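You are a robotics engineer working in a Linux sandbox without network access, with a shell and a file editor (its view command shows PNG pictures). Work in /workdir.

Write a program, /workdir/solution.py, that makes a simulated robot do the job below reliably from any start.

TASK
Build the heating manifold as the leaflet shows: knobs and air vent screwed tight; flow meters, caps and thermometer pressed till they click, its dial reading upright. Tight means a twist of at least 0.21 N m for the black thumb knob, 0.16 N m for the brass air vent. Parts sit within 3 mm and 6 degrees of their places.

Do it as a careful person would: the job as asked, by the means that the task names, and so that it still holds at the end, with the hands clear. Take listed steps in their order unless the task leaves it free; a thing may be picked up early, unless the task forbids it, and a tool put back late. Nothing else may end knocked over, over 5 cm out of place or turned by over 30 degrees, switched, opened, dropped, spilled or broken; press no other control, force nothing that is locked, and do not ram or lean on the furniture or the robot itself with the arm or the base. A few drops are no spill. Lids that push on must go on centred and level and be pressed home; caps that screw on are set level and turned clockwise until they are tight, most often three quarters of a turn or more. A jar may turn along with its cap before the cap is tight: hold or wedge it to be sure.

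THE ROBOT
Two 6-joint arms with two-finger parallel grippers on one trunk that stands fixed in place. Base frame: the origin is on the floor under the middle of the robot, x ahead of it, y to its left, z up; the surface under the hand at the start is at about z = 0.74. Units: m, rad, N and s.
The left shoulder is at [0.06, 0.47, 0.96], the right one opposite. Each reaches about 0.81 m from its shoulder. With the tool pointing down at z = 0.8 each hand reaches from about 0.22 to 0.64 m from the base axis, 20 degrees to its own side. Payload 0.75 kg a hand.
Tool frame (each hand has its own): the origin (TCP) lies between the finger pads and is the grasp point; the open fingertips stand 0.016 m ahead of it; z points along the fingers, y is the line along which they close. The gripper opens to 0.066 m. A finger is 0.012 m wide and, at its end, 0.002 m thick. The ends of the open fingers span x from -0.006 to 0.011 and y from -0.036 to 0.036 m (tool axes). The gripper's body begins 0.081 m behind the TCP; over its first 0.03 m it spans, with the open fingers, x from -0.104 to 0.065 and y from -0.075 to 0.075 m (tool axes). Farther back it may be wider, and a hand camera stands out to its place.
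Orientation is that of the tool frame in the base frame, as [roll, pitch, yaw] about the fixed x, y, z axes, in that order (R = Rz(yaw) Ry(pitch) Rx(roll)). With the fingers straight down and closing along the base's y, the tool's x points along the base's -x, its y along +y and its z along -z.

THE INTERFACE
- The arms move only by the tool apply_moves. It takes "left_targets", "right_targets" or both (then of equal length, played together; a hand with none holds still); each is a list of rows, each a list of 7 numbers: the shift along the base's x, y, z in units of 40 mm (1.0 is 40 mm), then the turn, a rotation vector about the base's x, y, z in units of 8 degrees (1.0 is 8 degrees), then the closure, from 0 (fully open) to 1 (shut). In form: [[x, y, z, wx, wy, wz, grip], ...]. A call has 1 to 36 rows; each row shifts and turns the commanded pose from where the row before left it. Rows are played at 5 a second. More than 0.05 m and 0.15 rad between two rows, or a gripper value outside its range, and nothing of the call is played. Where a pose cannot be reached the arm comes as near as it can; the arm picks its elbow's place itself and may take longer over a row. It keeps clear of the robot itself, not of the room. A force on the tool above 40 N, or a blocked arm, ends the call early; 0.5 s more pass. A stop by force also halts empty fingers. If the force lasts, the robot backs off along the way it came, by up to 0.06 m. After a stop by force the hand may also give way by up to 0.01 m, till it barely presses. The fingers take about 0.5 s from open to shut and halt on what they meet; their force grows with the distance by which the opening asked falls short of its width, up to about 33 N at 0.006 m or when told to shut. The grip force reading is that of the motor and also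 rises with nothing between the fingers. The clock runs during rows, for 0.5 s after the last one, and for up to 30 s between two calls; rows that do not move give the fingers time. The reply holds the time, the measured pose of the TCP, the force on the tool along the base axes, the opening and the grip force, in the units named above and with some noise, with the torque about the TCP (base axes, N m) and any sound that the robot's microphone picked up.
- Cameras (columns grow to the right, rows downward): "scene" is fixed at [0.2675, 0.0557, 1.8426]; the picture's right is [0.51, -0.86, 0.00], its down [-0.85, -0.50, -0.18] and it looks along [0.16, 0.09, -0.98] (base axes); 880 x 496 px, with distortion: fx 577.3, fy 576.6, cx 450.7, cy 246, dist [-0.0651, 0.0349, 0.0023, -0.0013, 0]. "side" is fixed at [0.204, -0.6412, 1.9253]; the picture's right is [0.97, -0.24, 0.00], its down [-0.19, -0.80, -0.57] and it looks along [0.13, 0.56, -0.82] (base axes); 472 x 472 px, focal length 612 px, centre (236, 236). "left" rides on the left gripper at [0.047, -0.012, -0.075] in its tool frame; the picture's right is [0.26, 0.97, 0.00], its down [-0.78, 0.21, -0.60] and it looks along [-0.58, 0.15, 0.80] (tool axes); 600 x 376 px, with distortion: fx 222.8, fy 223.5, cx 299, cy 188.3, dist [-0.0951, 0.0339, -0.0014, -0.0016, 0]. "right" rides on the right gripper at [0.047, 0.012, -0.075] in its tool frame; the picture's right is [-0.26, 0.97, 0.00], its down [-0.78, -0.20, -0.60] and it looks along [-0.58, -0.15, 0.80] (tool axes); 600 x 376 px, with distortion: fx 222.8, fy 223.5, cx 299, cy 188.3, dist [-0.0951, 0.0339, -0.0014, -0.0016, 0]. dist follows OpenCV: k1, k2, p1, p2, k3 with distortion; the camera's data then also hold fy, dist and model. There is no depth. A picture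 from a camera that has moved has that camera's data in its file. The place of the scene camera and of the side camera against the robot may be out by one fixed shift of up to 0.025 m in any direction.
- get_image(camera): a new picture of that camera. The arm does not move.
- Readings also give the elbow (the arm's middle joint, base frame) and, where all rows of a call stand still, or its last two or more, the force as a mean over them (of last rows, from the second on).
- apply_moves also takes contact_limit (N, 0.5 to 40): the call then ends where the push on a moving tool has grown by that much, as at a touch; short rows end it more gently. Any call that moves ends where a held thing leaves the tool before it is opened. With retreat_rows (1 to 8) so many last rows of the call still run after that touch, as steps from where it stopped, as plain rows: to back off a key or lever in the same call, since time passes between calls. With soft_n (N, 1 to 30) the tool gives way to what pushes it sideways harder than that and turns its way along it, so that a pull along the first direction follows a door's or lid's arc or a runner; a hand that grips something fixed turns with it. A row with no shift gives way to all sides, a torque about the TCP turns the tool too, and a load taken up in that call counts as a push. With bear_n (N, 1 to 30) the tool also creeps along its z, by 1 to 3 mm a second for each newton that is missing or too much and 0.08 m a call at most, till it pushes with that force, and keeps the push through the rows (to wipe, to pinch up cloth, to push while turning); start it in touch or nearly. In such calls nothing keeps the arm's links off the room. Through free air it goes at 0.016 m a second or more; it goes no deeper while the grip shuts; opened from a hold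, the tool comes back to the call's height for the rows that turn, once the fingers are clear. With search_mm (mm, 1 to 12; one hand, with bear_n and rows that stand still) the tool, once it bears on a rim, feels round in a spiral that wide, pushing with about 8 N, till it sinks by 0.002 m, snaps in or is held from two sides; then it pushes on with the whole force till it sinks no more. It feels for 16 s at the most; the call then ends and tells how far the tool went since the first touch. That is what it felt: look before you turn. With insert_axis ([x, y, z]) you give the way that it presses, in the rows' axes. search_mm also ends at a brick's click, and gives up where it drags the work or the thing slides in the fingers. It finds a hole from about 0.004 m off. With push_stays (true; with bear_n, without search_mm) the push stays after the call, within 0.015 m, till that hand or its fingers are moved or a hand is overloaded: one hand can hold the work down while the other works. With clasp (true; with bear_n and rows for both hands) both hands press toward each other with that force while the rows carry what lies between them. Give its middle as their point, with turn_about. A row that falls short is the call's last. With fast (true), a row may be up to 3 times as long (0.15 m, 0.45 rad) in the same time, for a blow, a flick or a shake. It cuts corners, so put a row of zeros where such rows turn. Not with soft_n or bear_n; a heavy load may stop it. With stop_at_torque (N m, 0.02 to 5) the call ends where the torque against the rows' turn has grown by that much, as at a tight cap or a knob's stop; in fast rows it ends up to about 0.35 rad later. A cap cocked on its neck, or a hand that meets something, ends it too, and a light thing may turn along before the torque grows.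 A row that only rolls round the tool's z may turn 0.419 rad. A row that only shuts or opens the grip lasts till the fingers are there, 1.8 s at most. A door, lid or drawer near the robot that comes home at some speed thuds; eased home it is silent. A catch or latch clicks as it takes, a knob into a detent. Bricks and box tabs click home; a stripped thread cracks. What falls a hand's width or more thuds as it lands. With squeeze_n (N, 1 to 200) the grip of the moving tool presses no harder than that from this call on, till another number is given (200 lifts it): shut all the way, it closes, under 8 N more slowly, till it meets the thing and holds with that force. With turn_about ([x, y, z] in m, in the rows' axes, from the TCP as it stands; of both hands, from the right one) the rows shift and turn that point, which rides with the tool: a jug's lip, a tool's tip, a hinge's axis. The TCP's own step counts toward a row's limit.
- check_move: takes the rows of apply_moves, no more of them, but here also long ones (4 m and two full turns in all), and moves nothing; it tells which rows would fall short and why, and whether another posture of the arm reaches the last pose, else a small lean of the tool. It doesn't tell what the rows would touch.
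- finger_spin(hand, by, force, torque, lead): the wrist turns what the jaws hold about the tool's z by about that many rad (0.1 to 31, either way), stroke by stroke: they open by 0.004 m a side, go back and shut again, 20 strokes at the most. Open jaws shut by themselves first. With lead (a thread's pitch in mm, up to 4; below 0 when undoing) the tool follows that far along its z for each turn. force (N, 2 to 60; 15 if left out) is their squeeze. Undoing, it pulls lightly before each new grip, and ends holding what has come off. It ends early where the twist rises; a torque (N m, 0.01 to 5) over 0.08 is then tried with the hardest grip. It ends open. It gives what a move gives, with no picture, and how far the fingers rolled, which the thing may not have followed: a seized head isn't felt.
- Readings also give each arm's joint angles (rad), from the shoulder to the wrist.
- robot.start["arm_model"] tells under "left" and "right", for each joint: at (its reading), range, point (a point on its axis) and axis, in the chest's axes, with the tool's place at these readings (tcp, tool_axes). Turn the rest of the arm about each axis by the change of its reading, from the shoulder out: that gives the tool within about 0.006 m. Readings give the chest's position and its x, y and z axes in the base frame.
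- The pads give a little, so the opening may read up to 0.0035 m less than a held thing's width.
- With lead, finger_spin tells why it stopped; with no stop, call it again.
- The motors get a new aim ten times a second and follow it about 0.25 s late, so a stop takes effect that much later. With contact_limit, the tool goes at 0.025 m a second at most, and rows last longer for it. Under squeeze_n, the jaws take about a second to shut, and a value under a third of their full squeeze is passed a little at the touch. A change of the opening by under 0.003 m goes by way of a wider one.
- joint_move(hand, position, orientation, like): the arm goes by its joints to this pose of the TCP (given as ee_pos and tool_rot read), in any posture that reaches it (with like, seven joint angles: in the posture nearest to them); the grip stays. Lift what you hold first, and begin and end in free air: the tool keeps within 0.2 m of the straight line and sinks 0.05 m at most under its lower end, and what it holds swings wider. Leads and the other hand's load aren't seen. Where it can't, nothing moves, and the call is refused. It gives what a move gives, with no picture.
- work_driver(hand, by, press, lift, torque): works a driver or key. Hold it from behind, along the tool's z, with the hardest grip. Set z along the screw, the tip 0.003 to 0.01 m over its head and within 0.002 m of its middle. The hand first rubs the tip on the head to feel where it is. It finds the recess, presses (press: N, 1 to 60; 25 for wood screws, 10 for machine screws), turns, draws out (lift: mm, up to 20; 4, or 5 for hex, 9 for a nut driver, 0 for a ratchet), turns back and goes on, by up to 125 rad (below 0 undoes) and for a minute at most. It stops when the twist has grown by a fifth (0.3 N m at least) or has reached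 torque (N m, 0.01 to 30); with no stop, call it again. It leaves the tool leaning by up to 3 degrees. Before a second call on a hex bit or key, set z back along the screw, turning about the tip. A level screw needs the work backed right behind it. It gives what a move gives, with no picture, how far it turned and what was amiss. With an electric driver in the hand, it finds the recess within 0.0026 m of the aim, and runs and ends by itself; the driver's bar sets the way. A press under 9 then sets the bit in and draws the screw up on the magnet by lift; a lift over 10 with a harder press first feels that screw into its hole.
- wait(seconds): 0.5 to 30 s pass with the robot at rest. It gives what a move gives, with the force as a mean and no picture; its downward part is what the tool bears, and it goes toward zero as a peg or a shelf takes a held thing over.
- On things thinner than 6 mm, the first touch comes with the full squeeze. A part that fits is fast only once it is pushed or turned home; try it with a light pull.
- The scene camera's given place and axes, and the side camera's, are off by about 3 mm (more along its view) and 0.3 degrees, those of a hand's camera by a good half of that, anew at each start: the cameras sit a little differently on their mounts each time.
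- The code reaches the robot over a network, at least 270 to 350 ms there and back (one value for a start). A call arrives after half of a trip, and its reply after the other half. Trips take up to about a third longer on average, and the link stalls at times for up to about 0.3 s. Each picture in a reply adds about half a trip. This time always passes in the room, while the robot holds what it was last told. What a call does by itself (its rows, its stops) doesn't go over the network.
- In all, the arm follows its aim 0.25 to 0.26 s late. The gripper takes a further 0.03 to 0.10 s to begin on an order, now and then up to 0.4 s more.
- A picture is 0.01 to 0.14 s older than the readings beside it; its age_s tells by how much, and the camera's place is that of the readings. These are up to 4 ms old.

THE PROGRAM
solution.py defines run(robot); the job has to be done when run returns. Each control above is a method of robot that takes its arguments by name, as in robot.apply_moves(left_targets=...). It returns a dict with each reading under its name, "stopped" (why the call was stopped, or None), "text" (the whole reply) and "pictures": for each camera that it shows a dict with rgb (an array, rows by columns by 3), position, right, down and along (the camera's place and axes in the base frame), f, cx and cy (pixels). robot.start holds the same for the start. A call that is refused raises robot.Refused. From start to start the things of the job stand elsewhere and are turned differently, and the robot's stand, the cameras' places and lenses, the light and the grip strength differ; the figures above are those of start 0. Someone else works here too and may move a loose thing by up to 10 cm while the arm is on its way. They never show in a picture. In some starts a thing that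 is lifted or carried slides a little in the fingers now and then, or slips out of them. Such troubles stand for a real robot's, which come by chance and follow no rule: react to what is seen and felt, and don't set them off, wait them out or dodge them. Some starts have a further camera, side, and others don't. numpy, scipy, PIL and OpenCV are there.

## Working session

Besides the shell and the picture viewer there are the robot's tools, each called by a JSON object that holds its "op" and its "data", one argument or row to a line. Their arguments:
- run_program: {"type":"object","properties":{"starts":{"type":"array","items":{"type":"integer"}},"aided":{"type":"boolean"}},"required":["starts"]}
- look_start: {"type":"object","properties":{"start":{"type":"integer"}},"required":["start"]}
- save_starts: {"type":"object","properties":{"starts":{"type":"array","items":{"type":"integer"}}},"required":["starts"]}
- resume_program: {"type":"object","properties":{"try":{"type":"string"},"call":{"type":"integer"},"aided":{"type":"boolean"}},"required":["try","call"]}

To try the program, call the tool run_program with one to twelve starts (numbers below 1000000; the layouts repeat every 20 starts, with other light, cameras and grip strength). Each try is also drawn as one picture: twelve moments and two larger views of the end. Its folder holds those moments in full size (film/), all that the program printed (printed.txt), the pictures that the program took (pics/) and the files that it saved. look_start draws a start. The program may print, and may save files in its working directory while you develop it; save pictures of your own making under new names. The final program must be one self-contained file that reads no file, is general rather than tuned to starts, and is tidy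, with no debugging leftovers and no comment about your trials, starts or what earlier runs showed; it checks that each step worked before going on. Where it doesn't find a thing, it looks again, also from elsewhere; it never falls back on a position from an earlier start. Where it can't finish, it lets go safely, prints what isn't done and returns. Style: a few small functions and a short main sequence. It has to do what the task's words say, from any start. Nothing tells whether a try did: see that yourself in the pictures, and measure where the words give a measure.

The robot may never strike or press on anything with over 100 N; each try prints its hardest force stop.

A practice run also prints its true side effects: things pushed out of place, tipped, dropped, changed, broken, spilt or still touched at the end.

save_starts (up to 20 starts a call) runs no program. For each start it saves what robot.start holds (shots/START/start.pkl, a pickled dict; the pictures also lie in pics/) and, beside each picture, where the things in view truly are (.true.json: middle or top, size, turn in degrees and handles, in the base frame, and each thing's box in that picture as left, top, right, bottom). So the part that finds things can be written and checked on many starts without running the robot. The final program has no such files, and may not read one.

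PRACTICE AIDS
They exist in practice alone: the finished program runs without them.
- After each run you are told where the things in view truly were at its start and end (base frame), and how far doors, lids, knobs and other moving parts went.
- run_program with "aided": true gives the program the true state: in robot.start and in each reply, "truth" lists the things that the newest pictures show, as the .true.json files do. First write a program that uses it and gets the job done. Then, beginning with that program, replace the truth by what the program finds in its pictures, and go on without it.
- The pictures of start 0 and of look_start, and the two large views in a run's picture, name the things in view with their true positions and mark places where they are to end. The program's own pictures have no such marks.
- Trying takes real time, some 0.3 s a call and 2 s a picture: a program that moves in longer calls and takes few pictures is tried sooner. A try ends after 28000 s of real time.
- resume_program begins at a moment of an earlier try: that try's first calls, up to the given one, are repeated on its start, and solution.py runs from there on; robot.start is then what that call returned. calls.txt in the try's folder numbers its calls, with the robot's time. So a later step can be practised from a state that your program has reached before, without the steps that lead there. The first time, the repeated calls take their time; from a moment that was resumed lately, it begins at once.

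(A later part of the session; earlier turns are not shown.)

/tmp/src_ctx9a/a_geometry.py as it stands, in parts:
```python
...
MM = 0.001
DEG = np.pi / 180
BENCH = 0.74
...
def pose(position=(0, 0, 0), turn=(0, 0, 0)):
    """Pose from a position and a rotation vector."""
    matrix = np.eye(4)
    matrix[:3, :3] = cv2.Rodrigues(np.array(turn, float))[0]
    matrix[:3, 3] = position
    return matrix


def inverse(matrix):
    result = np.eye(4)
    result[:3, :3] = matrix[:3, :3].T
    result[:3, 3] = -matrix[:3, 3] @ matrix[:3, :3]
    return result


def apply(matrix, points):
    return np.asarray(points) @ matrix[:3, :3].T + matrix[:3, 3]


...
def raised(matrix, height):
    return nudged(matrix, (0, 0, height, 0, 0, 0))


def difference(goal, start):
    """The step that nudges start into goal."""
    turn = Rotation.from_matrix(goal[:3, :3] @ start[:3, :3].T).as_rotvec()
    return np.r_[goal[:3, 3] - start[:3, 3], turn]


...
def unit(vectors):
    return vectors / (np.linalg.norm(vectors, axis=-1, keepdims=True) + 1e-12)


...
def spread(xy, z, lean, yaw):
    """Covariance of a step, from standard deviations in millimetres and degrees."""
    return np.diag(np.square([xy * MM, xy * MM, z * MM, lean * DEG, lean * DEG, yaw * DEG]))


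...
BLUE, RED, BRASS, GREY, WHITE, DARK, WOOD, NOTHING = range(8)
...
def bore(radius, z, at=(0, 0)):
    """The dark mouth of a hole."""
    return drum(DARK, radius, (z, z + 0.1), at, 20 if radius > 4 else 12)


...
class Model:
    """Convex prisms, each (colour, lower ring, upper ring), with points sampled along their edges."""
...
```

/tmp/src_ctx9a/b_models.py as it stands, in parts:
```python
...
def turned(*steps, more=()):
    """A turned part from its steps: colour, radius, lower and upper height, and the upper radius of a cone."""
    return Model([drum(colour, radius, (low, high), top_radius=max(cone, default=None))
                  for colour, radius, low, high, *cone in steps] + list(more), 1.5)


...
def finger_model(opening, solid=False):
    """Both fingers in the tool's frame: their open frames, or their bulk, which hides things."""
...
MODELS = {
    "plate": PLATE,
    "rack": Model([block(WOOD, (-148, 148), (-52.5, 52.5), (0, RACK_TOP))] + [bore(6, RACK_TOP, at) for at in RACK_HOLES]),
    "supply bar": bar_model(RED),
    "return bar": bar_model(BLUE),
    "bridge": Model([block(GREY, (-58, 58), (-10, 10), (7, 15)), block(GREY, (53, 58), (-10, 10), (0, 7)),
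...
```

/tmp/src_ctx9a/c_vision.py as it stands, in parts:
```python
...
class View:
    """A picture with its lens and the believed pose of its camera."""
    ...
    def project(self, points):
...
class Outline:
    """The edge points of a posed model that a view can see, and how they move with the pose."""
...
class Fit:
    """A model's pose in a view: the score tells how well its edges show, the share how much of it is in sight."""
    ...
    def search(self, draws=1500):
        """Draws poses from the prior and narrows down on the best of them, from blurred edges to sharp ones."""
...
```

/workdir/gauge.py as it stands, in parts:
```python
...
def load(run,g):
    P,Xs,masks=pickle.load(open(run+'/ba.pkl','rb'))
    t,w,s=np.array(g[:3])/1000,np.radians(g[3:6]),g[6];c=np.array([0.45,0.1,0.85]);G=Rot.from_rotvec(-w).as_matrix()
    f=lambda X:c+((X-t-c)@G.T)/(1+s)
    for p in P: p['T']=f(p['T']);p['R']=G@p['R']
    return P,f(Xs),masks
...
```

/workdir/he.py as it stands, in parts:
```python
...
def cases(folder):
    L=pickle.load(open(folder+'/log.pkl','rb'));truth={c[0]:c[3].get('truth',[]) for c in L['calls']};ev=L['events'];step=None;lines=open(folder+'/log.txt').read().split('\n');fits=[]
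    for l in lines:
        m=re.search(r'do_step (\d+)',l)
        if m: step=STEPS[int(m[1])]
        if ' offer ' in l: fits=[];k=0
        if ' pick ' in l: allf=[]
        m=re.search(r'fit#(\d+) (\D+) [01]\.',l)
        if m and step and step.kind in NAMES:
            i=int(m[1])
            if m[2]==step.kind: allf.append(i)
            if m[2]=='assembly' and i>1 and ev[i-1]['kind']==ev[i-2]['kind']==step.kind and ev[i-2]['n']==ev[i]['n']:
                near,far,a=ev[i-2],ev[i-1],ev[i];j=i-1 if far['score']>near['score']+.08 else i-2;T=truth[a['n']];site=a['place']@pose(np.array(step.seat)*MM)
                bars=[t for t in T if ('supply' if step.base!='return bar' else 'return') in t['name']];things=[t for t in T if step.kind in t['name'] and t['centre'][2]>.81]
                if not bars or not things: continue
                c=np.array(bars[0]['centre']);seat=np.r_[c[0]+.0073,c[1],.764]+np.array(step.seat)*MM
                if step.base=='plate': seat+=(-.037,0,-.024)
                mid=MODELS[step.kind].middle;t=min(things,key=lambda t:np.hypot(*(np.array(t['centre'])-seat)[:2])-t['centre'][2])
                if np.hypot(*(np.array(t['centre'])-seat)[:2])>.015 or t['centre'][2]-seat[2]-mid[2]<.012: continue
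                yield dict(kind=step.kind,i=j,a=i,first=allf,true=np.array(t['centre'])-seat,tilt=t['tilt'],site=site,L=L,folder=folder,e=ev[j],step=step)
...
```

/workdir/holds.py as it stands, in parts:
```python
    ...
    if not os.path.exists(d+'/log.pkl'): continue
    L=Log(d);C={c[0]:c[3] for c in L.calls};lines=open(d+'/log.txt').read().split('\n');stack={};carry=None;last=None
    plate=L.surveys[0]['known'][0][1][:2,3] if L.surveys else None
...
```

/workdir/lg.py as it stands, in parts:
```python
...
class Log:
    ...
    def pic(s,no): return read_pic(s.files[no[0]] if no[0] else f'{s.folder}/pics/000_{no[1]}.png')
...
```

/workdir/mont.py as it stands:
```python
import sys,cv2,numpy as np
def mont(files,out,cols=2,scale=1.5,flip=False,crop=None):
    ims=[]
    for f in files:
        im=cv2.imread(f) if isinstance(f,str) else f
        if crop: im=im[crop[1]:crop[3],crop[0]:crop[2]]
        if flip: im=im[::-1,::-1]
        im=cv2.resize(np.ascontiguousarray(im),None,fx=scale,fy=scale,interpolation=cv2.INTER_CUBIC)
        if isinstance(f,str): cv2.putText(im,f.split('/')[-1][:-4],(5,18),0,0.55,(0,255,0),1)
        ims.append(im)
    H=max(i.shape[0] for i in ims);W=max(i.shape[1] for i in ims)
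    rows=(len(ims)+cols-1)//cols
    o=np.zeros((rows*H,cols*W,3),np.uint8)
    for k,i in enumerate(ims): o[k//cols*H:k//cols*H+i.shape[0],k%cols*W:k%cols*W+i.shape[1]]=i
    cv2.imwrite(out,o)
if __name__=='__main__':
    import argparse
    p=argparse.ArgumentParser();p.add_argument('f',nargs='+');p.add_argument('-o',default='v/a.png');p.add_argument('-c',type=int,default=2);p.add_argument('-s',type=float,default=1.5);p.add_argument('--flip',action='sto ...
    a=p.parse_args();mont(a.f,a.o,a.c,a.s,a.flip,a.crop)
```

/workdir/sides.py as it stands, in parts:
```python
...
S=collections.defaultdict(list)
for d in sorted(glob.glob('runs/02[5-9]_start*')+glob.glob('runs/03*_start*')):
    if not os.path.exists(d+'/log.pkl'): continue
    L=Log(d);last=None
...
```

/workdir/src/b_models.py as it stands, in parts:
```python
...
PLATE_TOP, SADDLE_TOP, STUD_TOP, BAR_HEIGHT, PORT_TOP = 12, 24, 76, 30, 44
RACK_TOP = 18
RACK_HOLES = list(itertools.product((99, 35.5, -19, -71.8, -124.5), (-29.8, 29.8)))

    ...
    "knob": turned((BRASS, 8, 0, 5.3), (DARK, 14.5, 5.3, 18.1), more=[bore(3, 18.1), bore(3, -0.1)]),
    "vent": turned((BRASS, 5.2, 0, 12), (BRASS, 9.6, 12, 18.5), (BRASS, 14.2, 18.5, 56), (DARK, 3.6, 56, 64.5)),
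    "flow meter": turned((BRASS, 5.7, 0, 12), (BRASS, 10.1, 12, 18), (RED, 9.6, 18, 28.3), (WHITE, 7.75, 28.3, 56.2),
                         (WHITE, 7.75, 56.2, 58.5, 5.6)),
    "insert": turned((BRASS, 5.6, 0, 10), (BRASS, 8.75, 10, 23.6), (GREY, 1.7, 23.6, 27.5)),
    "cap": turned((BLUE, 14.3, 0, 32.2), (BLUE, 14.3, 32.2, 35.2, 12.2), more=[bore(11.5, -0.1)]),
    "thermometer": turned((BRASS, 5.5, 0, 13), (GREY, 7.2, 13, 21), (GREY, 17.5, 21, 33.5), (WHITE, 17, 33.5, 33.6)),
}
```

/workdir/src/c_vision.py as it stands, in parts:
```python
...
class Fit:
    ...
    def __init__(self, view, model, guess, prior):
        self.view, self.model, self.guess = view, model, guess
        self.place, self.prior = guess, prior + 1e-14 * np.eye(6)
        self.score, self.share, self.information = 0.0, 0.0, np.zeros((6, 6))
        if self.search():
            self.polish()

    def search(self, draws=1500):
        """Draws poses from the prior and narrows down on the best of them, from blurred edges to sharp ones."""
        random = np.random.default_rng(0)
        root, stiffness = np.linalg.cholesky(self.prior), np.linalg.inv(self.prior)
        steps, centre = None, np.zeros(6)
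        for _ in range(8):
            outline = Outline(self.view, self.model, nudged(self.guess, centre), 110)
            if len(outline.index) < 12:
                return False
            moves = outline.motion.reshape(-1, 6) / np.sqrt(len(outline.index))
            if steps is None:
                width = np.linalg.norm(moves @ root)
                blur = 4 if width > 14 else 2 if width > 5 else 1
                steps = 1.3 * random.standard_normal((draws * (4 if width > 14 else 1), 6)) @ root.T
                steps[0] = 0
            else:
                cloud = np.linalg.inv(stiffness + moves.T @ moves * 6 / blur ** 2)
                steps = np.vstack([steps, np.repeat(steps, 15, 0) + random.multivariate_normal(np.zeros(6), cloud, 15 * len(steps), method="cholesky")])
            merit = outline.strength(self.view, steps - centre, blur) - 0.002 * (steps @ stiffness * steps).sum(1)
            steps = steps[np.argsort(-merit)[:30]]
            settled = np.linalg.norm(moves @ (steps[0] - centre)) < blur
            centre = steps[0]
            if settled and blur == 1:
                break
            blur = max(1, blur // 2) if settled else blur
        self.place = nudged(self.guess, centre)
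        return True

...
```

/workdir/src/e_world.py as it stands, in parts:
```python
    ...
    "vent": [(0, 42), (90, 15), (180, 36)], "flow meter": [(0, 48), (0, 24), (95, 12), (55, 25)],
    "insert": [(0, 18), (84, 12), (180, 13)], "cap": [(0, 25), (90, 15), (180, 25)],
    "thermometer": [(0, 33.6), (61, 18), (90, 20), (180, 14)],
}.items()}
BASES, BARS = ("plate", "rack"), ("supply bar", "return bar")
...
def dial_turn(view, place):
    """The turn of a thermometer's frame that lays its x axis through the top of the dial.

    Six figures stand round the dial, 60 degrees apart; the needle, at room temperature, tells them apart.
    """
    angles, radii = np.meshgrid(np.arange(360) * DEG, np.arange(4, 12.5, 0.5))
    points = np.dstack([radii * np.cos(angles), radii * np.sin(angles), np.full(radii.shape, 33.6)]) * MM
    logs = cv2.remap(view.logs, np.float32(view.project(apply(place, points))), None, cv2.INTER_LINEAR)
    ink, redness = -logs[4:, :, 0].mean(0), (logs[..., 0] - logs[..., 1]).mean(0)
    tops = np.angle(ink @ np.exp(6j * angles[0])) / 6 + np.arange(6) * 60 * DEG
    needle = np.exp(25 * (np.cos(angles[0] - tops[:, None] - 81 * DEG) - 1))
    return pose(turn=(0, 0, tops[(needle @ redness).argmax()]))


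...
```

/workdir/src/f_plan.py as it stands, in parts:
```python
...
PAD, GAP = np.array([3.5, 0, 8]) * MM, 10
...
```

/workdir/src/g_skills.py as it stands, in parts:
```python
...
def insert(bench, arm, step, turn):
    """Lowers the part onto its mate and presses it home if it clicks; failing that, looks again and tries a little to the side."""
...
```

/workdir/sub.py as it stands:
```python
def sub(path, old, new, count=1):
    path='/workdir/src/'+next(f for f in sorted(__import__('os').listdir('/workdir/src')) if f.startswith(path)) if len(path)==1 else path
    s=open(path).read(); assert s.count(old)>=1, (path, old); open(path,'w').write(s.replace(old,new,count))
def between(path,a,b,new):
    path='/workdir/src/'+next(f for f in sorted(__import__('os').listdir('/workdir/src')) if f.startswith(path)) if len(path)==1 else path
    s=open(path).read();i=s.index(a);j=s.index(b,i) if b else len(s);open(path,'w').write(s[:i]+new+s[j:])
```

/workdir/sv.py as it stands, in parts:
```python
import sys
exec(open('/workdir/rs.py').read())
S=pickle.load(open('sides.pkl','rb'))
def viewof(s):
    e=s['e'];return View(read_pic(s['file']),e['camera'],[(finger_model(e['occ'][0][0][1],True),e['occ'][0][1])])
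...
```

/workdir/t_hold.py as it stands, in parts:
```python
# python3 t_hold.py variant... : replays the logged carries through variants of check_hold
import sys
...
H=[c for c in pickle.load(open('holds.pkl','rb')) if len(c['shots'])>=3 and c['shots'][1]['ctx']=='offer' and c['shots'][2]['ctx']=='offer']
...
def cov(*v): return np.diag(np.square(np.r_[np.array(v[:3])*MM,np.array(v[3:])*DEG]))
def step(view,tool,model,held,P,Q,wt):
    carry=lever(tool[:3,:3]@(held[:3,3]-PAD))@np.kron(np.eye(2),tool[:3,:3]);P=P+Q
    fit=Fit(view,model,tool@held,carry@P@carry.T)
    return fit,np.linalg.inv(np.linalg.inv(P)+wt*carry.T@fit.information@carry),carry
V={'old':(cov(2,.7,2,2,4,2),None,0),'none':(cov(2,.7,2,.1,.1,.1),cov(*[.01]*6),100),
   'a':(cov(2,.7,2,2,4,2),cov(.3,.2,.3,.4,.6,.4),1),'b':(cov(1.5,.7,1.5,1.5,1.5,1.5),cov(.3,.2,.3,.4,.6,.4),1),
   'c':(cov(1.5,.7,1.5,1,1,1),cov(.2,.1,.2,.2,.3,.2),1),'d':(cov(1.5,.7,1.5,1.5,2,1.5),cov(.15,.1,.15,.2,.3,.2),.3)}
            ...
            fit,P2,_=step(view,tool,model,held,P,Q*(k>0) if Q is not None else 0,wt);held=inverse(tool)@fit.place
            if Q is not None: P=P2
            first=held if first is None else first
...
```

View /workdir/v/a.png

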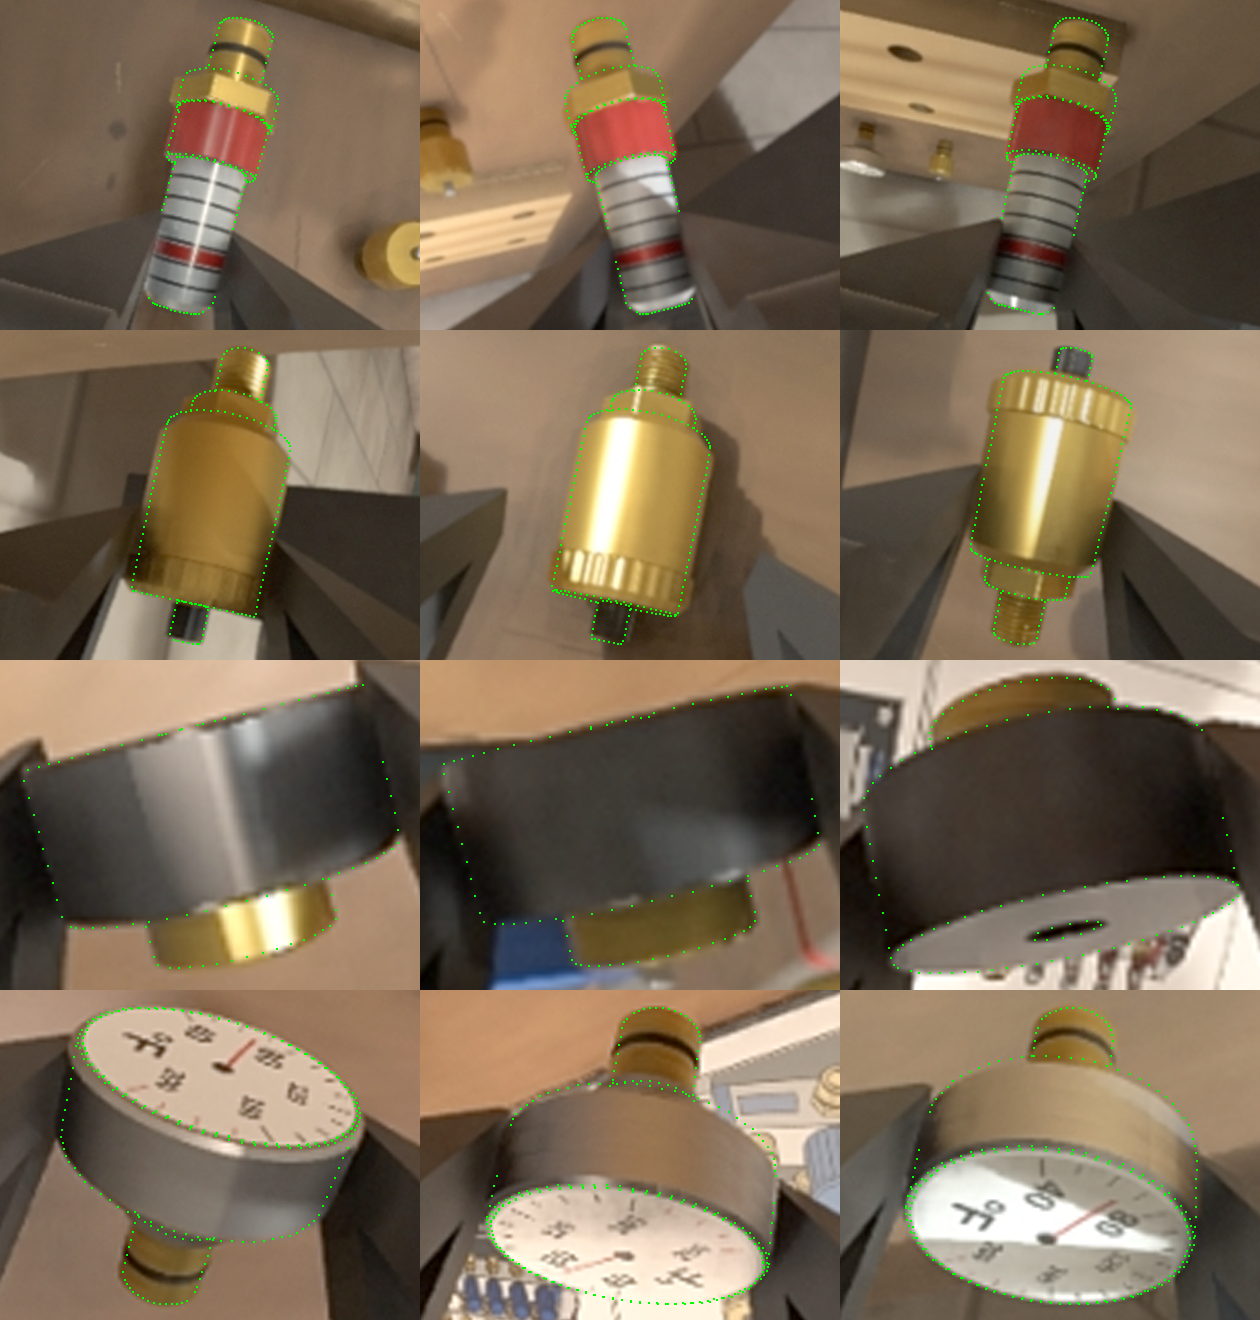

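```bash
cd /workdir && cp -r src /tmp/src_ctx10a && cat sub.py && cat > /tmp/a.py <<'E'
exec(open('sub.py').read())
sub('c','prior + 1e-14 * np.eye(6)','prior + 1e-10 * np.eye(6)')
sub('c','''                cloud = np.linalg.inv(stiffness + moves.T @ moves * 6 / blur ** 2)
                steps = np.vstack([steps, np.repeat(steps, 15, 0) + random.multivariate_normal(np.zeros(6), cloud, 15 * len(steps), method="cholesky")])
''','''                cloud = np.linalg.inv(np.linalg.cholesky(stiffness + moves.T @ moves * 6 / blur ** 2))
                steps = np.vstack([steps, np.repeat(steps, 15, 0) + random.standard_normal((15 * len(steps), 6)) @ cloud])
''')
E
python3 - < /tmp/a.py; head -12 replay.py; (python3 sfit.py insert; python3 sfit.py vent) > /tmp/o1.txt 2>&1 & cd /workdir; python3 sfit.py thermometer; wait; cat /tmp/o1.txt; python3 -c "
import cv2,numpy as np
cv2.imwrite('v/b.png',cv2.resize(np.vstack([cv2.imread('v/%s.png'%k) for k in ('inse','vent','ther')]),None,fx=.7,fy=.7))"
```

```text
def sub(path, old, new, count=1):
    path='/workdir/src/'+next(f for f in sorted(__import__('os').listdir('/workdir/src')) if f.startswith(path)) if len(path)==1 else path
    s=open(path).read(); assert s.count(old)>=1, (path, old); open(path,'w').write(s.replace(old,new,count))
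def between(path,a,b,new):
    path='/workdir/src/'+next(f for f in sorted(__import__('os').listdir('/workdir/src')) if f.startswith(path)) if len(path)==1 else path
    s=open(path).read();i=s.index(a);j=s.index(b,i) if b else len(s);open(path,'w').write(s[:i]+new+s[j:])
exec(open('/workdir/core.py').read())
import glob,json,time,os,resource
from PIL import Image
def pic_files(folder): return [f for f in sorted(glob.glob(folder+'/pics/*.png'),key=lambda f:int(os.path.basename(f).split('_')[0])) if not os.path.basename(f).startswith('000_')]
def read_pic(f):
    p=json.load(open(f[:-4]+'.json'));p['rgb']=np.array(Image.open(f).convert('RGB'));return p
class Replay:
    def __init__(s,folder):
        n=folder.rstrip('/').split('start')[-1];s.files=iter(pic_files(folder))
        s.start=pickle.load(open(f'/workdir/shots/{n}/start.pkl','rb')) if os.path.exists(f'/workdir/shots/{n}/start.pkl') else None
    def get_image(s,camera):
        f=next(s.files);assert camera in f,(camera,f);return {'pictures':{camera:read_pic(f)}}
thermometer 40 0.625 rs 5.70 zs 12.71 rn 7.06 zn 21.02 rb 17.78 zb 32.48 rd 16.90 zd 33.22
thermometer 40 0.701 rs 6.05 zs 13.01 rn 6.83 zn 20.73 rb 17.73 zb 32.79 rd 17.38 zd 32.98
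old 0.672 sd [0.04 0.17 0.07 0.11 0.04 0.12 0.05 0.12]
insert 40 0.566 rs 5.67 zs 12.60 rb 8.77 zb 23.61 rp 1.58 zp 27.48
insert 40 0.627 rs 5.68 zs 11.76 rb 8.85 zb 23.42 rp 1.48 zp 27.31
old 0.585 sd [0.03 0.07 0.03 0.1  0.03 0.12]
vent 40 0.448 rs 5.37 zs 11.73 rh 9.66 zh 18.21 rc 12.69 zc 21.00 rb 14.16 zb 48.22 rk 14.97 zk 55.25 rp 3.73 zp 63.64
vent 40 0.507 rs 5.52 zs 12.02 rh 10.04 zh 18.05 rc 12.84 zc 21.00 rb 14.30 zb 47.41 rk 15.06 zk 54.71 rp 3.86 zp 62.85
old 0.485 sd [0.03 0.07 0.05 0.07 0.06 1.   0.04 0.12 0.05 0.14 0.03 0.16]
```

View /workdir/v/b.png

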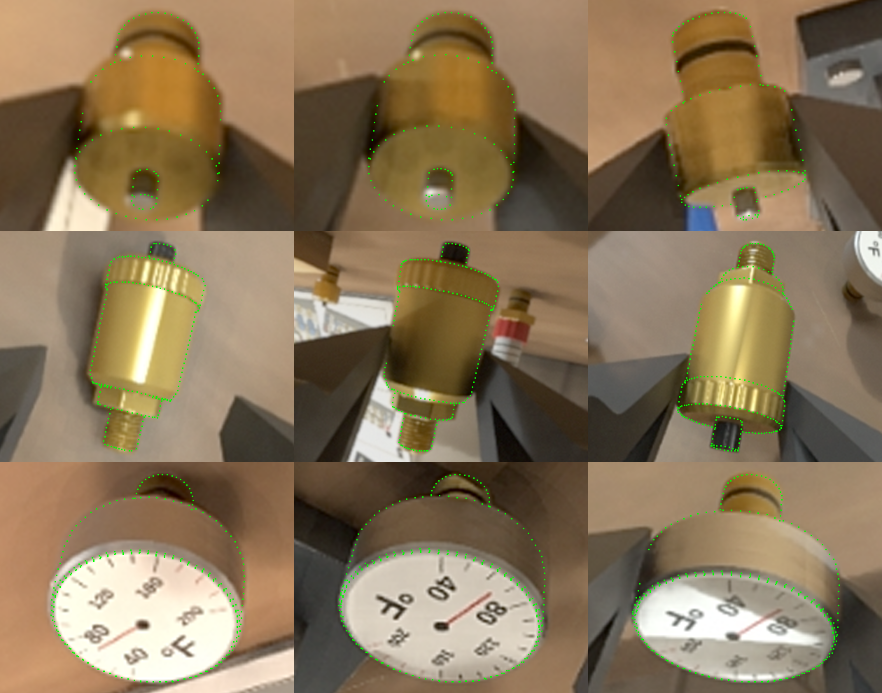

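```bash
cd /workdir && cat > /tmp/a.py <<'E'
import sys;sys.argv=sys.argv[:1]
exec(open('/workdir/sv.py').read().split("if __name__")[0])
NEW={'insert':[turned((BRASS,5.7,0,12),(BRASS,9,12,24),(GREY,1.5,24,28)),turned((BRASS,5.7,0,12),(BRASS,8.85,12,23.5),(GREY,1.5,23.5,27.5))],
'vent':[turned((BRASS,5.5,0,12),(BRASS,10,12,18),(BRASS,12.8,18,20,14.2),(BRASS,14.2,20,47.5),(BRASS,15,47.5,55),(DARK,3.8,55,63)),
        turned((BRASS,5.5,0,12),(BRASS,10,12,18.3),(BRASS,12.8,18.3,20,14.4),(BRASS,14.4,20,48.3),(BRASS,15.3,48.3,56),(DARK,3.8,56,64))],
'thermometer':[turned((BRASS,5.8,0,13),(GREY,7.2,13,21),(GREY,17.8,21,33),(WHITE,17,33,33.3)),turned((BRASS,5.8,0,13),(GREY,7.2,13,21),(GREY,18,21,33.5),(WHITE,17,33.5,33.6))],
'flow meter':[turned((BRASS,5.7,0,12.8),(BRASS,10.4,12.8,17.7),(RED,9.7,17.7,28),(WHITE,7.8,28,56.2),(WHITE,7.8,56.2,58.5,5.7))],'cap':[],'knob':[]}
for k in NEW:
    v=[s for s in S[k] if abs(s['e']['place'][2,3]-BENCH)<.005 and s['e']['place'][2,2]>.99 and s['dist']<.125][:60];VW=[viewof(s) for s in v]
    for m in [MODELS[k]]+NEW[k]:
        F=[Fit(w,m,s['e']['place'],spread(2,4,.3,0)) for w,s in zip(VW,v)];z=np.array([f.place[2,3]-BENCH for f in F])*1000
        print(k,len(v),'z %.1f sd %.1f score %.3f min %.2f'%(np.median(z),1.48*np.median(abs(z-np.median(z))),np.mean([f.score for f in F]),min(f.score for f in F)))
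E
python3 - < /tmp/a.py
```

```text
insert 43 z 3.0 sd 1.6 score 0.582 min 0.48
insert 43 z 0.9 sd 1.6 score 0.572 min 0.46
insert 43 z 2.4 sd 1.6 score 0.576 min 0.47
vent 11 z 2.9 sd 0.6 score 0.485 min 0.45
vent 11 z 4.0 sd 0.9 score 0.477 min 0.42
vent 11 z 2.6 sd 1.1 score 0.475 min 0.42
thermometer 14 z 2.3 sd 0.8 score 0.640 min 0.54
thermometer 14 z 2.4 sd 0.7 score 0.611 min 0.51
thermometer 14 z 1.6 sd 0.7 score 0.546 min 0.44
flow meter 57 z 0.7 sd 0.6 score 0.582 min 0.48
flow meter 57 z 0.3 sd 0.6 score 0.571 min 0.47
cap 60 z -0.2 sd 1.3 score 0.579 min 0.42
knob 42 z 0.4 sd 1.7 score 0.693 min 0.48
```

```bash
cd /workdir && cat > /tmp/a.py <<'E'
import sys;sys.argv=sys.argv[:1]
exec(open('/workdir/sv.py').read().split("if __name__")[0])
NEW={'vent':[turned((BRASS,5.6,0,12.4),(BRASS,10.3,12.4,18.6),(BRASS,13.2,18.6,20.5,14.8),(BRASS,14.8,20.5,49),(BRASS,15.6,49,57),(DARK,4,57,65)),
        turned((BRASS,5.7,0,13),(BRASS,10.4,13,19),(BRASS,15,19,50),(BRASS,15.8,50,58),(DARK,4,58,66))],
'thermometer':[turned((BRASS,5.9,0,13),(GREY,7.2,13,21.5),(GREY,18,21.5,34),(WHITE,17.6,34,34.1)),turned((BRASS,5.9,0,13),(GREY,7.2,13,22),(GREY,18.2,22,34.5),(WHITE,17.8,34.5,34.6)),turned((BRASS,5.9,0,13),(GREY,7.2,13,22),(GREY,18,22,35),(WHITE,17.5,35,35.1))]}
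for k in NEW:
    v=[s for s in S[k] if abs(s['e']['place'][2,3]-BENCH)<.005 and s['e']['place'][2,2]>.99 and s['dist']<.16][:60];VW=[viewof(s) for s in v]
    u=[s for s in S[k] if s not in [] and s['angle']>30][:40];UW=[viewof(s) for s in u]
    for m in [MODELS[k]]+NEW[k]:
        F=[Fit(w,m,s['e']['place'],spread(2,4,.3,0)) for w,s in zip(VW,v)];z=np.array([f.place[2,3]-BENCH for f in F])*1000
        print(k,len(v),'z %.1f sd %.1f score %.3f min %.2f'%(np.median(z),1.48*np.median(abs(z-np.median(z))),np.mean([f.score for f in F]),min(f.score for f in F)),'side %.3f'%np.mean([Fit(w,m,s['e']['place'],spread(2,2,2,2)).score for w,s in zip(UW,u)]))
E
python3 - < /tmp/a.py
```

```text
vent 13 z 2.9 sd 1.1 score 0.500 min 0.45 side 0.479
vent 13 z 0.1 sd 1.1 score 0.485 min 0.41 side 0.497
vent 13 z -1.4 sd 1.2 score 0.471 min 0.40 side 0.466
thermometer 29 z 2.4 sd 1.6 score 0.669 min 0.54 side 0.643
thermometer 29 z -0.6 sd 0.6 score 0.684 min 0.56 side 0.663
thermometer 29 z -2.1 sd 0.8 score 0.680 min 0.55 side 0.666
thermometer 29 z -1.4 sd 0.9 score 0.666 min 0.55 side 0.649
```

```bash
cd /workdir && cat > /tmp/a.py <<'E'
exec(open('sub.py').read())
between('b','    "vent": turned(','    "flow meter": turned(','''    "vent": turned((BRASS, 5.6, 0, 12.4), (BRASS, 10.3, 12.4, 18.6), (BRASS, 13.2, 18.6, 20.5, 14.8), (BRASS, 14.8, 20.5, 49),
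                   (BRASS, 15.6, 49, 57), (DARK, 4, 57, 65)),
''')
sub('b','turned((BRASS, 5.7, 0, 12), (BRASS, 10.1, 12, 18),','turned((BRASS, 5.7, 0, 12.8), (BRASS, 10.3, 12.8, 18),')
sub('b','turned((BRASS, 5.6, 0, 10), (BRASS, 8.75, 10, 23.6), (GREY, 1.7, 23.6, 27.5))','turned((BRASS, 5.7, 0, 12), (BRASS, 9, 12, 24), (GREY, 1.6, 24, 28))')
sub('b','turned((BRASS, 5.5, 0, 13), (GREY, 7.2, 13, 21), (GREY, 17.5, 21, 33.5), (WHITE, 17, 33.5, 33.6))','turned((BRASS, 5.9, 0, 13), (GREY, 7.2, 13, 21.5), (GREY, 17.9, 21.5, 33.9), (WHITE, 17.5, 33.9, DIAL))')
sub('b','RACK_TOP = 18\n','RACK_TOP, DIAL = 18, 34\n')
sub('e','np.full(radii.shape, 33.6)','np.full(radii.shape, DIAL)')
sub('e','"thermometer": [(0, 33.6)','"thermometer": [(0, DIAL)')
sub('e','"insert": [(0, 18), (84, 12), (180, 13)]','"insert": [(0, 18), (74, 12), (90, 12), (180, 13)]')
s=open('t_hold.py').read()
s=s.replace("if __name__","V.update({'e':(cov(1.5,.7,1.5,.5,.5,.5),cov(.4,.25,.4,.25,.25,.25),1e4),'f':(cov(1.5,.7,1.5,1,1,1),cov(.5,.3,.5,.3,.3,.3),1e4),'g':(cov(1.5,.7,1.5,.5,.5,.5),cov(.25,.15,.25,.15,.15,.15),1)})\nif __name__")
s=s.replace("if Q is not None: P=P2","if Q is not None: P=P2*(wt<1e3)")
open('t_hold.py','w').write(s)
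E
python3 - < /tmp/a.py; (python3 t_hold.py old c none > /tmp/o1.txt 2>&1 &) ; python3 t_hold.py e f g > /tmp/o2.txt 2>&1; sleep 3; cat /tmp/o1.txt /tmp/o2.txt
```

```text
old bridge 32: 1.1 0.5(1.2) 0.63 | cap 35: 0.8 0.8(2.5) 0.55 | flow m 47: 1.4 0.7(4.2) 0.52 | insert 49: 4.6 2.0(8.1) 0.54 | knob 29: 0.6 0.3(0.7) 0.62 | return 16: 0.6 0.2(0.4) 0.50 | supply 16: 0.9 0.3(0.5) 0.44
c bridge 32: 0.9 0.3(0.8) 0.62 | cap 35: 0.8 0.4(1.3) 0.53 | flow m 47: 1.3 0.3(1.4) 0.52 | insert 49: 1.5 0.3(0.9) 0.51 | knob 29: 0.6 0.2(0.3) 0.60 | return 16: 0.6 0.1(0.4) 0.50 | supply 16: 3.6 0.3(0.9) 0.42
none bridge 32: 0.6 0.0(0.0) 0.58 | cap 35: 0.7 0.0(0.0) 0.45 | flow m 47: 1.4 0.0(0.0) 0.49 | insert 49: 0.7 0.0(0.0) 0.47 | knob 29: 0.7 0.0(0.0) 0.58 | return 16: 0.6 0.0(0.1) 0.46 | supply 16: 3.6 0.0(0.0) 0.39
e bridge 32: 0.6 0.3(0.6) 0.62 | cap 35: 0.7 0.5(1.3) 0.53 | flow m 47: 1.4 0.2(1.0) 0.51 | insert 49: 0.8 0.2(0.6) 0.49 | knob 29: 0.7 0.1(0.3) 0.59 | return 16: 0.6 0.2(0.4) 0.50 | supply 16: 3.7 0.2(0.7) 0.42
f bridge 32: 0.8 0.4(1.3) 0.62 | cap 35: 0.8 0.6(1.6) 0.54 | flow m 47: 1.3 0.3(1.4) 0.52 | insert 49: 1.1 0.3(0.7) 0.50 | knob 29: 0.6 0.2(1.1) 0.61 | return 16: 0.6 0.2(0.4) 0.50 | supply 16: 3.6 0.3(0.9) 0.42
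g bridge 32: 0.7 0.3(1.0) 0.62 | cap 35: 0.7 0.5(1.4) 0.53 | flow m 47: 1.4 0.2(1.0) 0.52 | insert 49: 0.9 0.3(0.8) 0.50 | knob 29: 0.6 0.1(0.4) 0.60 | return 16: 0.6 0.1(0.4) 0.50 | supply 16: 3.7 0.2(0.6) 0.42
```

```bash
cd /workdir && cat > /tmp/a.py <<'E'
import sys;sys.argv=sys.argv[:1]
exec(open('/workdir/t_hold.py').read().split("if __name__")[0])
def draw(v,m,place,t,W=300,H=260):
    o=Outline(v,m,place,900);px=v.project(apply(place,m.corners));c=(px.min(0)+px.max(0))/2;sc=.7*min(W/np.ptp(px[:,0]),H/np.ptp(px[:,1]))
    M=np.array([[sc,0,W/2-sc*c[0]],[0,sc,H/2-sc*c[1]]]);im=cv2.warpAffine((255*(v.picture['rgb']/255.)**.7).astype(np.uint8),M,(W,H),flags=cv2.INTER_CUBIC)
    for p in (o.pixels*sc+M[:,2]).round().astype(int):
        if 0<=min(p) and p[0]<W and p[1]<H: im[p[1]:p[1]+2,p[0]:p[0]+2]=(0,255,0)
    cv2.putText(im,t,(3,14),0,.5,(0,255,255),1);return im[...,::-1].copy()
ims=[]
for c in [c for c in H if c['kind']=='insert'][2::14]:
    model=MODELS['insert'];VW=[viewof(s) for s in c['shots'][:3]];P,Q,wt=V['e'];held=inverse(VW[0][1])@c['shots'][0]['e']['guess']
    for k,(view,tool) in enumerate(VW):
        fit,P2,_=step(view,tool,model,held,P,Q*(k>0),wt);held=inverse(tool)@fit.place;P=0*P
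        if k!=1: ims.append(draw(view,model,fit.place,'%.2f'%fit.score))
    f2=step(view,tool,model,held,V['old'][0],0,0)[0];ims.append(draw(view,model,f2.place,'loose %.2f'%f2.score))
mont(ims,'/workdir/v/a.png',3,1)
E
python3 - < /tmp/a.py
```

```text
(no output)
```

View /workdir/v/a.png

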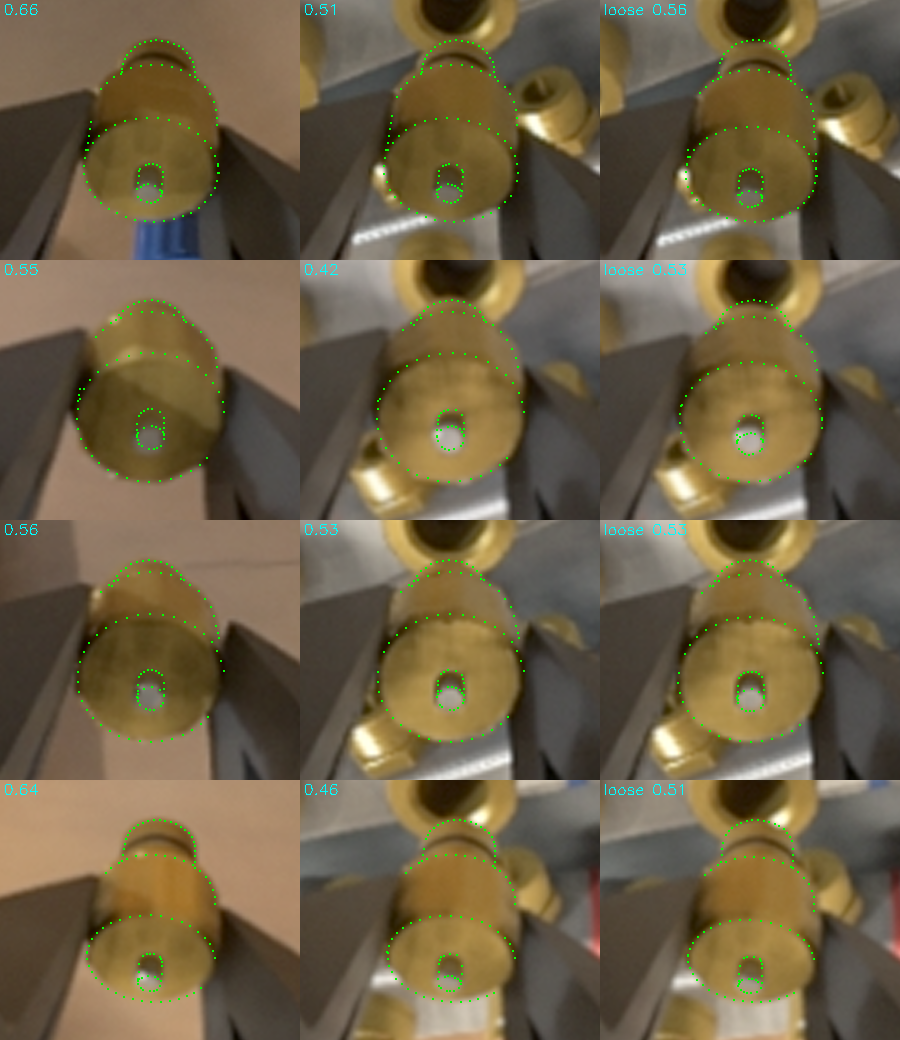

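```bash
cd /workdir && cat > /tmp/b.py <<'E'
import sys;half=int(sys.argv[1]);sys.argv=sys.argv[:1]
exec(open('/workdir/t_hold.py').read().split("if __name__")[0])
rng=np.random.default_rng(half);R=[]
for c in H[half::2]:
    if c['kind'] in BARS: continue
    model=MODELS[c['kind']];VW=[viewof(s) for s in c['shots'][:3]];P,Q,wt=V['e'];held=inverse(VW[0][1])@c['shots'][0]['e']['guess']
    f0=step(*VW[0],model,held,P,0,0)[0];held=inverse(VW[0][1])@f0.place
    for k in (1,2):
        view,tool=VW[k]
        for mode in ('none','down','turn','side'):
            if mode!='none' and k==2: continue
            h=held
            if mode=='down': h=inverse(tool)@raised(tool@held,rng.uniform(3,7)*MM)
            if mode=='turn': h=pose(PAD)@pose(turn=(0,rng.choice([-1,1])*rng.uniform(6,14)*DEG,0))@pose(-PAD)@held
            if mode=='side': h=pose((rng.choice([-1,1])*rng.uniform(2.5,6)*MM,0,0))@held
            a=step(view,tool,model,h,Q,0,0)[0];b=step(view,tool,model,h,cov(3,.5,3,1,7,1),0,0)[0]
            err=lambda f: np.linalg.norm((f.place[:3,3]-(tool@held)[:3,3])[:2])*1000
            R.append((c['kind'],mode,f0.score,a.score,b.score,err(a),err(b)))
pickle.dump(R,open('/tmp/r%d.pkl'%half,'wb'))
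E
cp /tmp/b.py t_slide.py; python3 t_slide.py 0 & python3 t_slide.py 1; wait; cat > /tmp/a.py <<'E'
import pickle,numpy as np
R=pickle.load(open('/tmp/r0.pkl','rb'))+pickle.load(open('/tmp/r1.pkl','rb'))
for k in sorted({r[0] for r in R}):
    out=[]
    for m in ('none','down','turn','side'):
        a=np.array([r[2:] for r in R if r[:2]==(k,m)]);g=a[:,2]-a[:,1]
        out.append('%s g %s ea %.1f eb %.1f/%.1f'%(m,np.percentile(g,[50,90,100] if m=='none' else [10,50]).round(2),np.median(a[:,3]),np.median(a[:,4]),np.percentile(a[:,4],90)))
    print(k[:6],' | '.join(out))
for th in (.06,.08,.1,.12,.15,.2):
    print(th,[(m,'%.3f'%np.mean([(r[6] if r[4]-r[3]>th else r[5])>2 for r in R if r[1]==m])) for m in ('none','down','turn','side')])
E
python3 - < /tmp/a.py
```

```text
bridge none g [0.01 0.03 0.11] ea 0.2 eb 0.4/1.0 | down g [0.08 0.2 ] ea 0.7 eb 0.5/2.0 | turn g [0.18 0.25] ea 1.9 eb 0.5/1.1 | side g [0.03 0.12] ea 4.3 eb 0.5/1.5
cap none g [0.02 0.05 0.1 ] ea 0.3 eb 0.7/1.3 | down g [0.12 0.32] ea 0.4 eb 0.6/1.3 | turn g [0.1  0.24] ea 4.8 eb 0.6/1.3 | side g [0.07 0.24] ea 2.4 eb 0.6/1.3
flow m none g [0.01 0.02 0.12] ea 0.2 eb 0.4/2.1 | down g [0.04 0.16] ea 1.0 eb 0.4/1.7 | turn g [0.11 0.19] ea 5.7 eb 0.4/1.9 | side g [0.02 0.22] ea 3.1 eb 0.4/1.9
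insert none g [0.05 0.09 0.16] ea 0.2 eb 1.0/3.9 | down g [0.07 0.15] ea 1.1 eb 0.8/2.6 | turn g [0.04 0.13] ea 4.1 eb 0.9/4.0 | side g [0.09 0.24] ea 2.6 eb 0.9/2.5
knob none g [0.01 0.03 0.46] ea 0.1 eb 0.3/0.5 | down g [0.14 0.28] ea 1.0 eb 0.4/0.5 | turn g [0.12 0.24] ea 2.2 eb 0.4/0.5 | side g [0.05 0.39] ea 3.8 eb 0.3/0.5
thermo none g [0.02 0.08 0.5 ] ea 0.2 eb 0.6/1.0 | down g [0.3  0.51] ea 0.5 eb 0.6/0.8 | turn g [0.35 0.38] ea 4.9 eb 0.6/0.9 | side g [0.04 0.16] ea 1.9 eb 0.6/0.9
vent none g [0.01 0.05 0.14] ea 0.3 eb 0.5/1.8 | down g [0.11 0.21] ea 0.5 eb 0.6/1.9 | turn g [0.12 0.2 ] ea 7.7 eb 0.6/1.9 | side g [0.16 0.22] ea 2.9 eb 0.6/1.8
0.06 [('none', '0.046'), ('down', '0.070'), ('turn', '0.087'), ('side', '0.074')]
0.08 [('none', '0.033'), ('down', '0.066'), ('turn', '0.118'), ('side', '0.083')]
0.1 [('none', '0.020'), ('down', '0.061'), ('turn', '0.131'), ('side', '0.092')]
0.12 [('none', '0.013'), ('down', '0.044'), ('turn', '0.197'), ('side', '0.109')]
0.15 [('none', '0.002'), ('down', '0.039'), ('turn', '0.284'), ('side', '0.162')]
0.2 [('none', '0.000'), ('down', '0.031'), ('turn', '0.472'), ('side', '0.214')]
```

```bash
cd /workdir && cat > t_port.py <<'E'
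import sys;sys.argv=sys.argv[:1]
exec(open('/workdir/rs.py').read())
import re
HOLE=Model([bore(6,13)],1);R=[]
for d in sorted(glob.glob('runs/02[5-9]_start*')+glob.glob('runs/03*_start*')):
    if not os.path.exists(d+'/log.pkl'): continue
    L=Log(d);lines=open(d+'/log.txt').read().split('\n')
    for j,l in enumerate(lines):
        m=re.search(r'check_seat . insert.*@\(0, (-?\d+)',l)
        if not m or 'fit#' not in lines[j+2]: continue
        i=int(re.search(r'fit#(\d+)',lines[j+2])[1]);e=L.events[i];y=int(m[1]);v=View(L.pic(e['no']),e['camera'],[(finger_model(e['occ'][0][0][1],True),e['occ'][0][1])])
        seen=raised(e['guess'],-2*MM)
        for k in (0,1):
            if k and y==84: continue
            p=seen@pose((0,.042*k,0));f=Fit(v,MODELS['insert'],raised(p,2*MM),spread(.7,4,2,0));h=Fit(v,HOLE,p,spread(.5,.5,.1,0))
            a,r=np.meshgrid(np.arange(0,360,15)*DEG,[2.8,3.6,4.4,7.5,8.5,9.5]);pts=np.dstack([r*np.cos(a),r*np.sin(a),13+0*r])*MM
            lg=cv2.remap(v.logs,np.float32(v.project(apply(p,pts))),None,cv2.INTER_LINEAR)[...,:2].mean(2)
            ang=np.degrees(np.arccos(unit(v.camera[:3,3]-p[:3,3])[2]))
            if h.share>.7: R.append((d[5:].replace('start',''),i,k,ang,f.score,h.score,np.median(lg[:3])-np.median(lg[3:]),difference(f.place,p)[2]*1000))
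for k in (0,1):
    a=np.array([r[3:] for r in R if r[2]==k]);print(k,len(a))
    for c,nm in enumerate(('angle','insert','hole','dark','dz')): print('  ',nm,np.percentile(a[:,c],[0,3,10,50,90,97,100]).round(2))
    print('  diff',np.percentile(a[:,1]-a[:,2],[0,3,10,50,90,97,100]).round(2))
print([('%s #%d'%r[:2],np.round(r[3:],2).tolist()) for r in sorted([r for r in R if r[2]==0],key=lambda r:r[4]-r[5])[:5]])
E
python3 t_port.py
```

```text
0 48
   angle [ 7.23 10.98 14.3  24.11 31.94 35.49 40.72]
   insert [0.34 0.38 0.39 0.52 0.68 0.72 0.74]
   hole [0.03 0.03 0.04 0.12 0.39 0.84 0.86]
   dark [-1.68 -1.62 -0.4   0.14  0.29  0.4   0.43]
   dz [-13.    -9.5   -3.08   1.26   2.13   2.74   3.98]
  diff [-0.41 -0.31  0.1   0.42  0.5   0.52  0.54]
1 37
   angle [ 5.96  9.56 17.48 23.18 28.39 31.85 35.91]
   insert [0.24 0.29 0.31 0.37 0.53 0.56 0.57]
   hole [0.38 0.59 0.71 0.82 0.87 0.89 0.9 ]
   dark [-1.54 -1.51 -1.49 -1.33 -1.12 -0.92 -0.47]
   dz [-11.76  -9.25  -8.34  -6.11  -4.29  -1.46   9.78]
  diff [-0.55 -0.53 -0.52 -0.39 -0.29 -0.28 -0.14]
[('026_160 #302', [23.44, 0.41, 0.82, -1.57, -3.93]), ('026_165 #324', [21.65, 0.55, 0.86, -1.65, -13.0]), ('026_170 #376', [22.41, 0.55, 0.85, -1.68, -4.3]), ('029_216 #354', [7.23, 0.51, 0.79, -1.16, -4.77]), ('026_161 #375', [27.02, 0.39, 0.63, -1.5, -12.79])]
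```

```bash
cd /workdir && python3 lg.py 026_160 302 026_165 324 026_170 376 026_161 375 026_165 321 026_170 373; for r in 160:302 165:324 170:376; do grep -B14 -A3 "fit#${r#*:} " runs/026_start${r%:*}/log.txt | grep -E "lower|fit#${r#*:}|TROUBLE|do_step|settle" | sed -E 's/ +/ /g' | cut -c1-150 | tail -6; done
```

```text
 948 2115 settle L (485.3 115.6 852.1|6.5 -7.4 y130.0) -> True [0.0 0.3 -0.1|-0.0 0.0 -0.0]
 949 2116 lower L (487.9 114.4 795.2|-0.7 0.4 y-50.0) 15 -> 13.79 [-0.1 -0.2 13.8|0.2 0.1 0.0]w17.2 F[-1 1 3]
 950 2118 lower L (487.9 114.4 795.2|-0.7 0.4 y-50.0) 6 -> 7.925 [1.1 -1.0 7.9|0.0 -0.1 0.1]w17.5 F[ 1 -1 5]
 951 2120 lower L (487.9 114.4 795.2|-0.7 0.4 y-50.0) 3 -> 7.365 [2.2 -2.2 7.4|-0.4 -0.4 0.1]w17.6 F[-1 1 9]
 954 2123 fit#302 insert 0.39/0.69 [-0.3 0.4 -7.4|-0.9 -0.8 0.0]
 954 2123 do_step 13
 916 2055 settle L (423.8 45.5 854.2|4.4 -7.5 y140.5) -> True [0.3 -0.3 0.9|-0.5 -0.3 -0.1]
 917 2057 lower L (425.5 44.9 796.3|-1.0 -0.1 y30.1) 15 -> 18.31 [1.3 -2.0 18.3|0.0 -0.3 -0.5]w17.7 F[0 0 3]
 918 2058 lower L (425.5 44.9 796.3|-1.0 -0.1 y30.1) 6 -> 8.314 [1.8 -1.3 8.3|-0.0 -0.2 -0.1]w17.7 F[ 5 -5 7]
 919 2060 lower L (425.5 44.9 796.3|-1.0 -0.1 y30.1) 3 -> 8.305 [1.9 -1.2 8.3|-0.0 -0.1 0.2]w17.7 F[-3 3 7]
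 922 2063 fit#324 insert 0.59/0.69 [0.1 0.8 -7.7|-3.0 0.3 -0.0]
 922 2063 do_step 13
1138 2541 settle L (440.0 65.3 855.1|8.0 -6.0 y140.1) -> False [0.9 -1.3 2.7|-0.1 -0.2 -0.1]
1139 2542 lower L (442.5 64.5 796.9|-0.7 0.3 y-39.5) 15 -> 12.91 [0.3 -0.4 12.9|-0.1 0.1 0.1]w18.0 F[-2 2 2]
1140 2544 lower L (442.5 64.5 796.9|-0.7 0.3 y-39.5) 6 -> 8.474 [0.2 -1.2 8.5|-0.3 -0.1 0.1]w18.0 F[ 1 -1 3]
1141 2546 lower L (442.5 64.5 796.9|-0.7 0.3 y-39.5) 3 -> 7.411 [0.8 -1.3 7.4|-0.5 -0.3 0.1]w18.0 F[ 0 -1 8]
1144 2549 fit#376 insert 0.53/0.70 [0.2 1.0 -7.6|-3.1 0.1 0.0]
1144 2549 do_step 13
```

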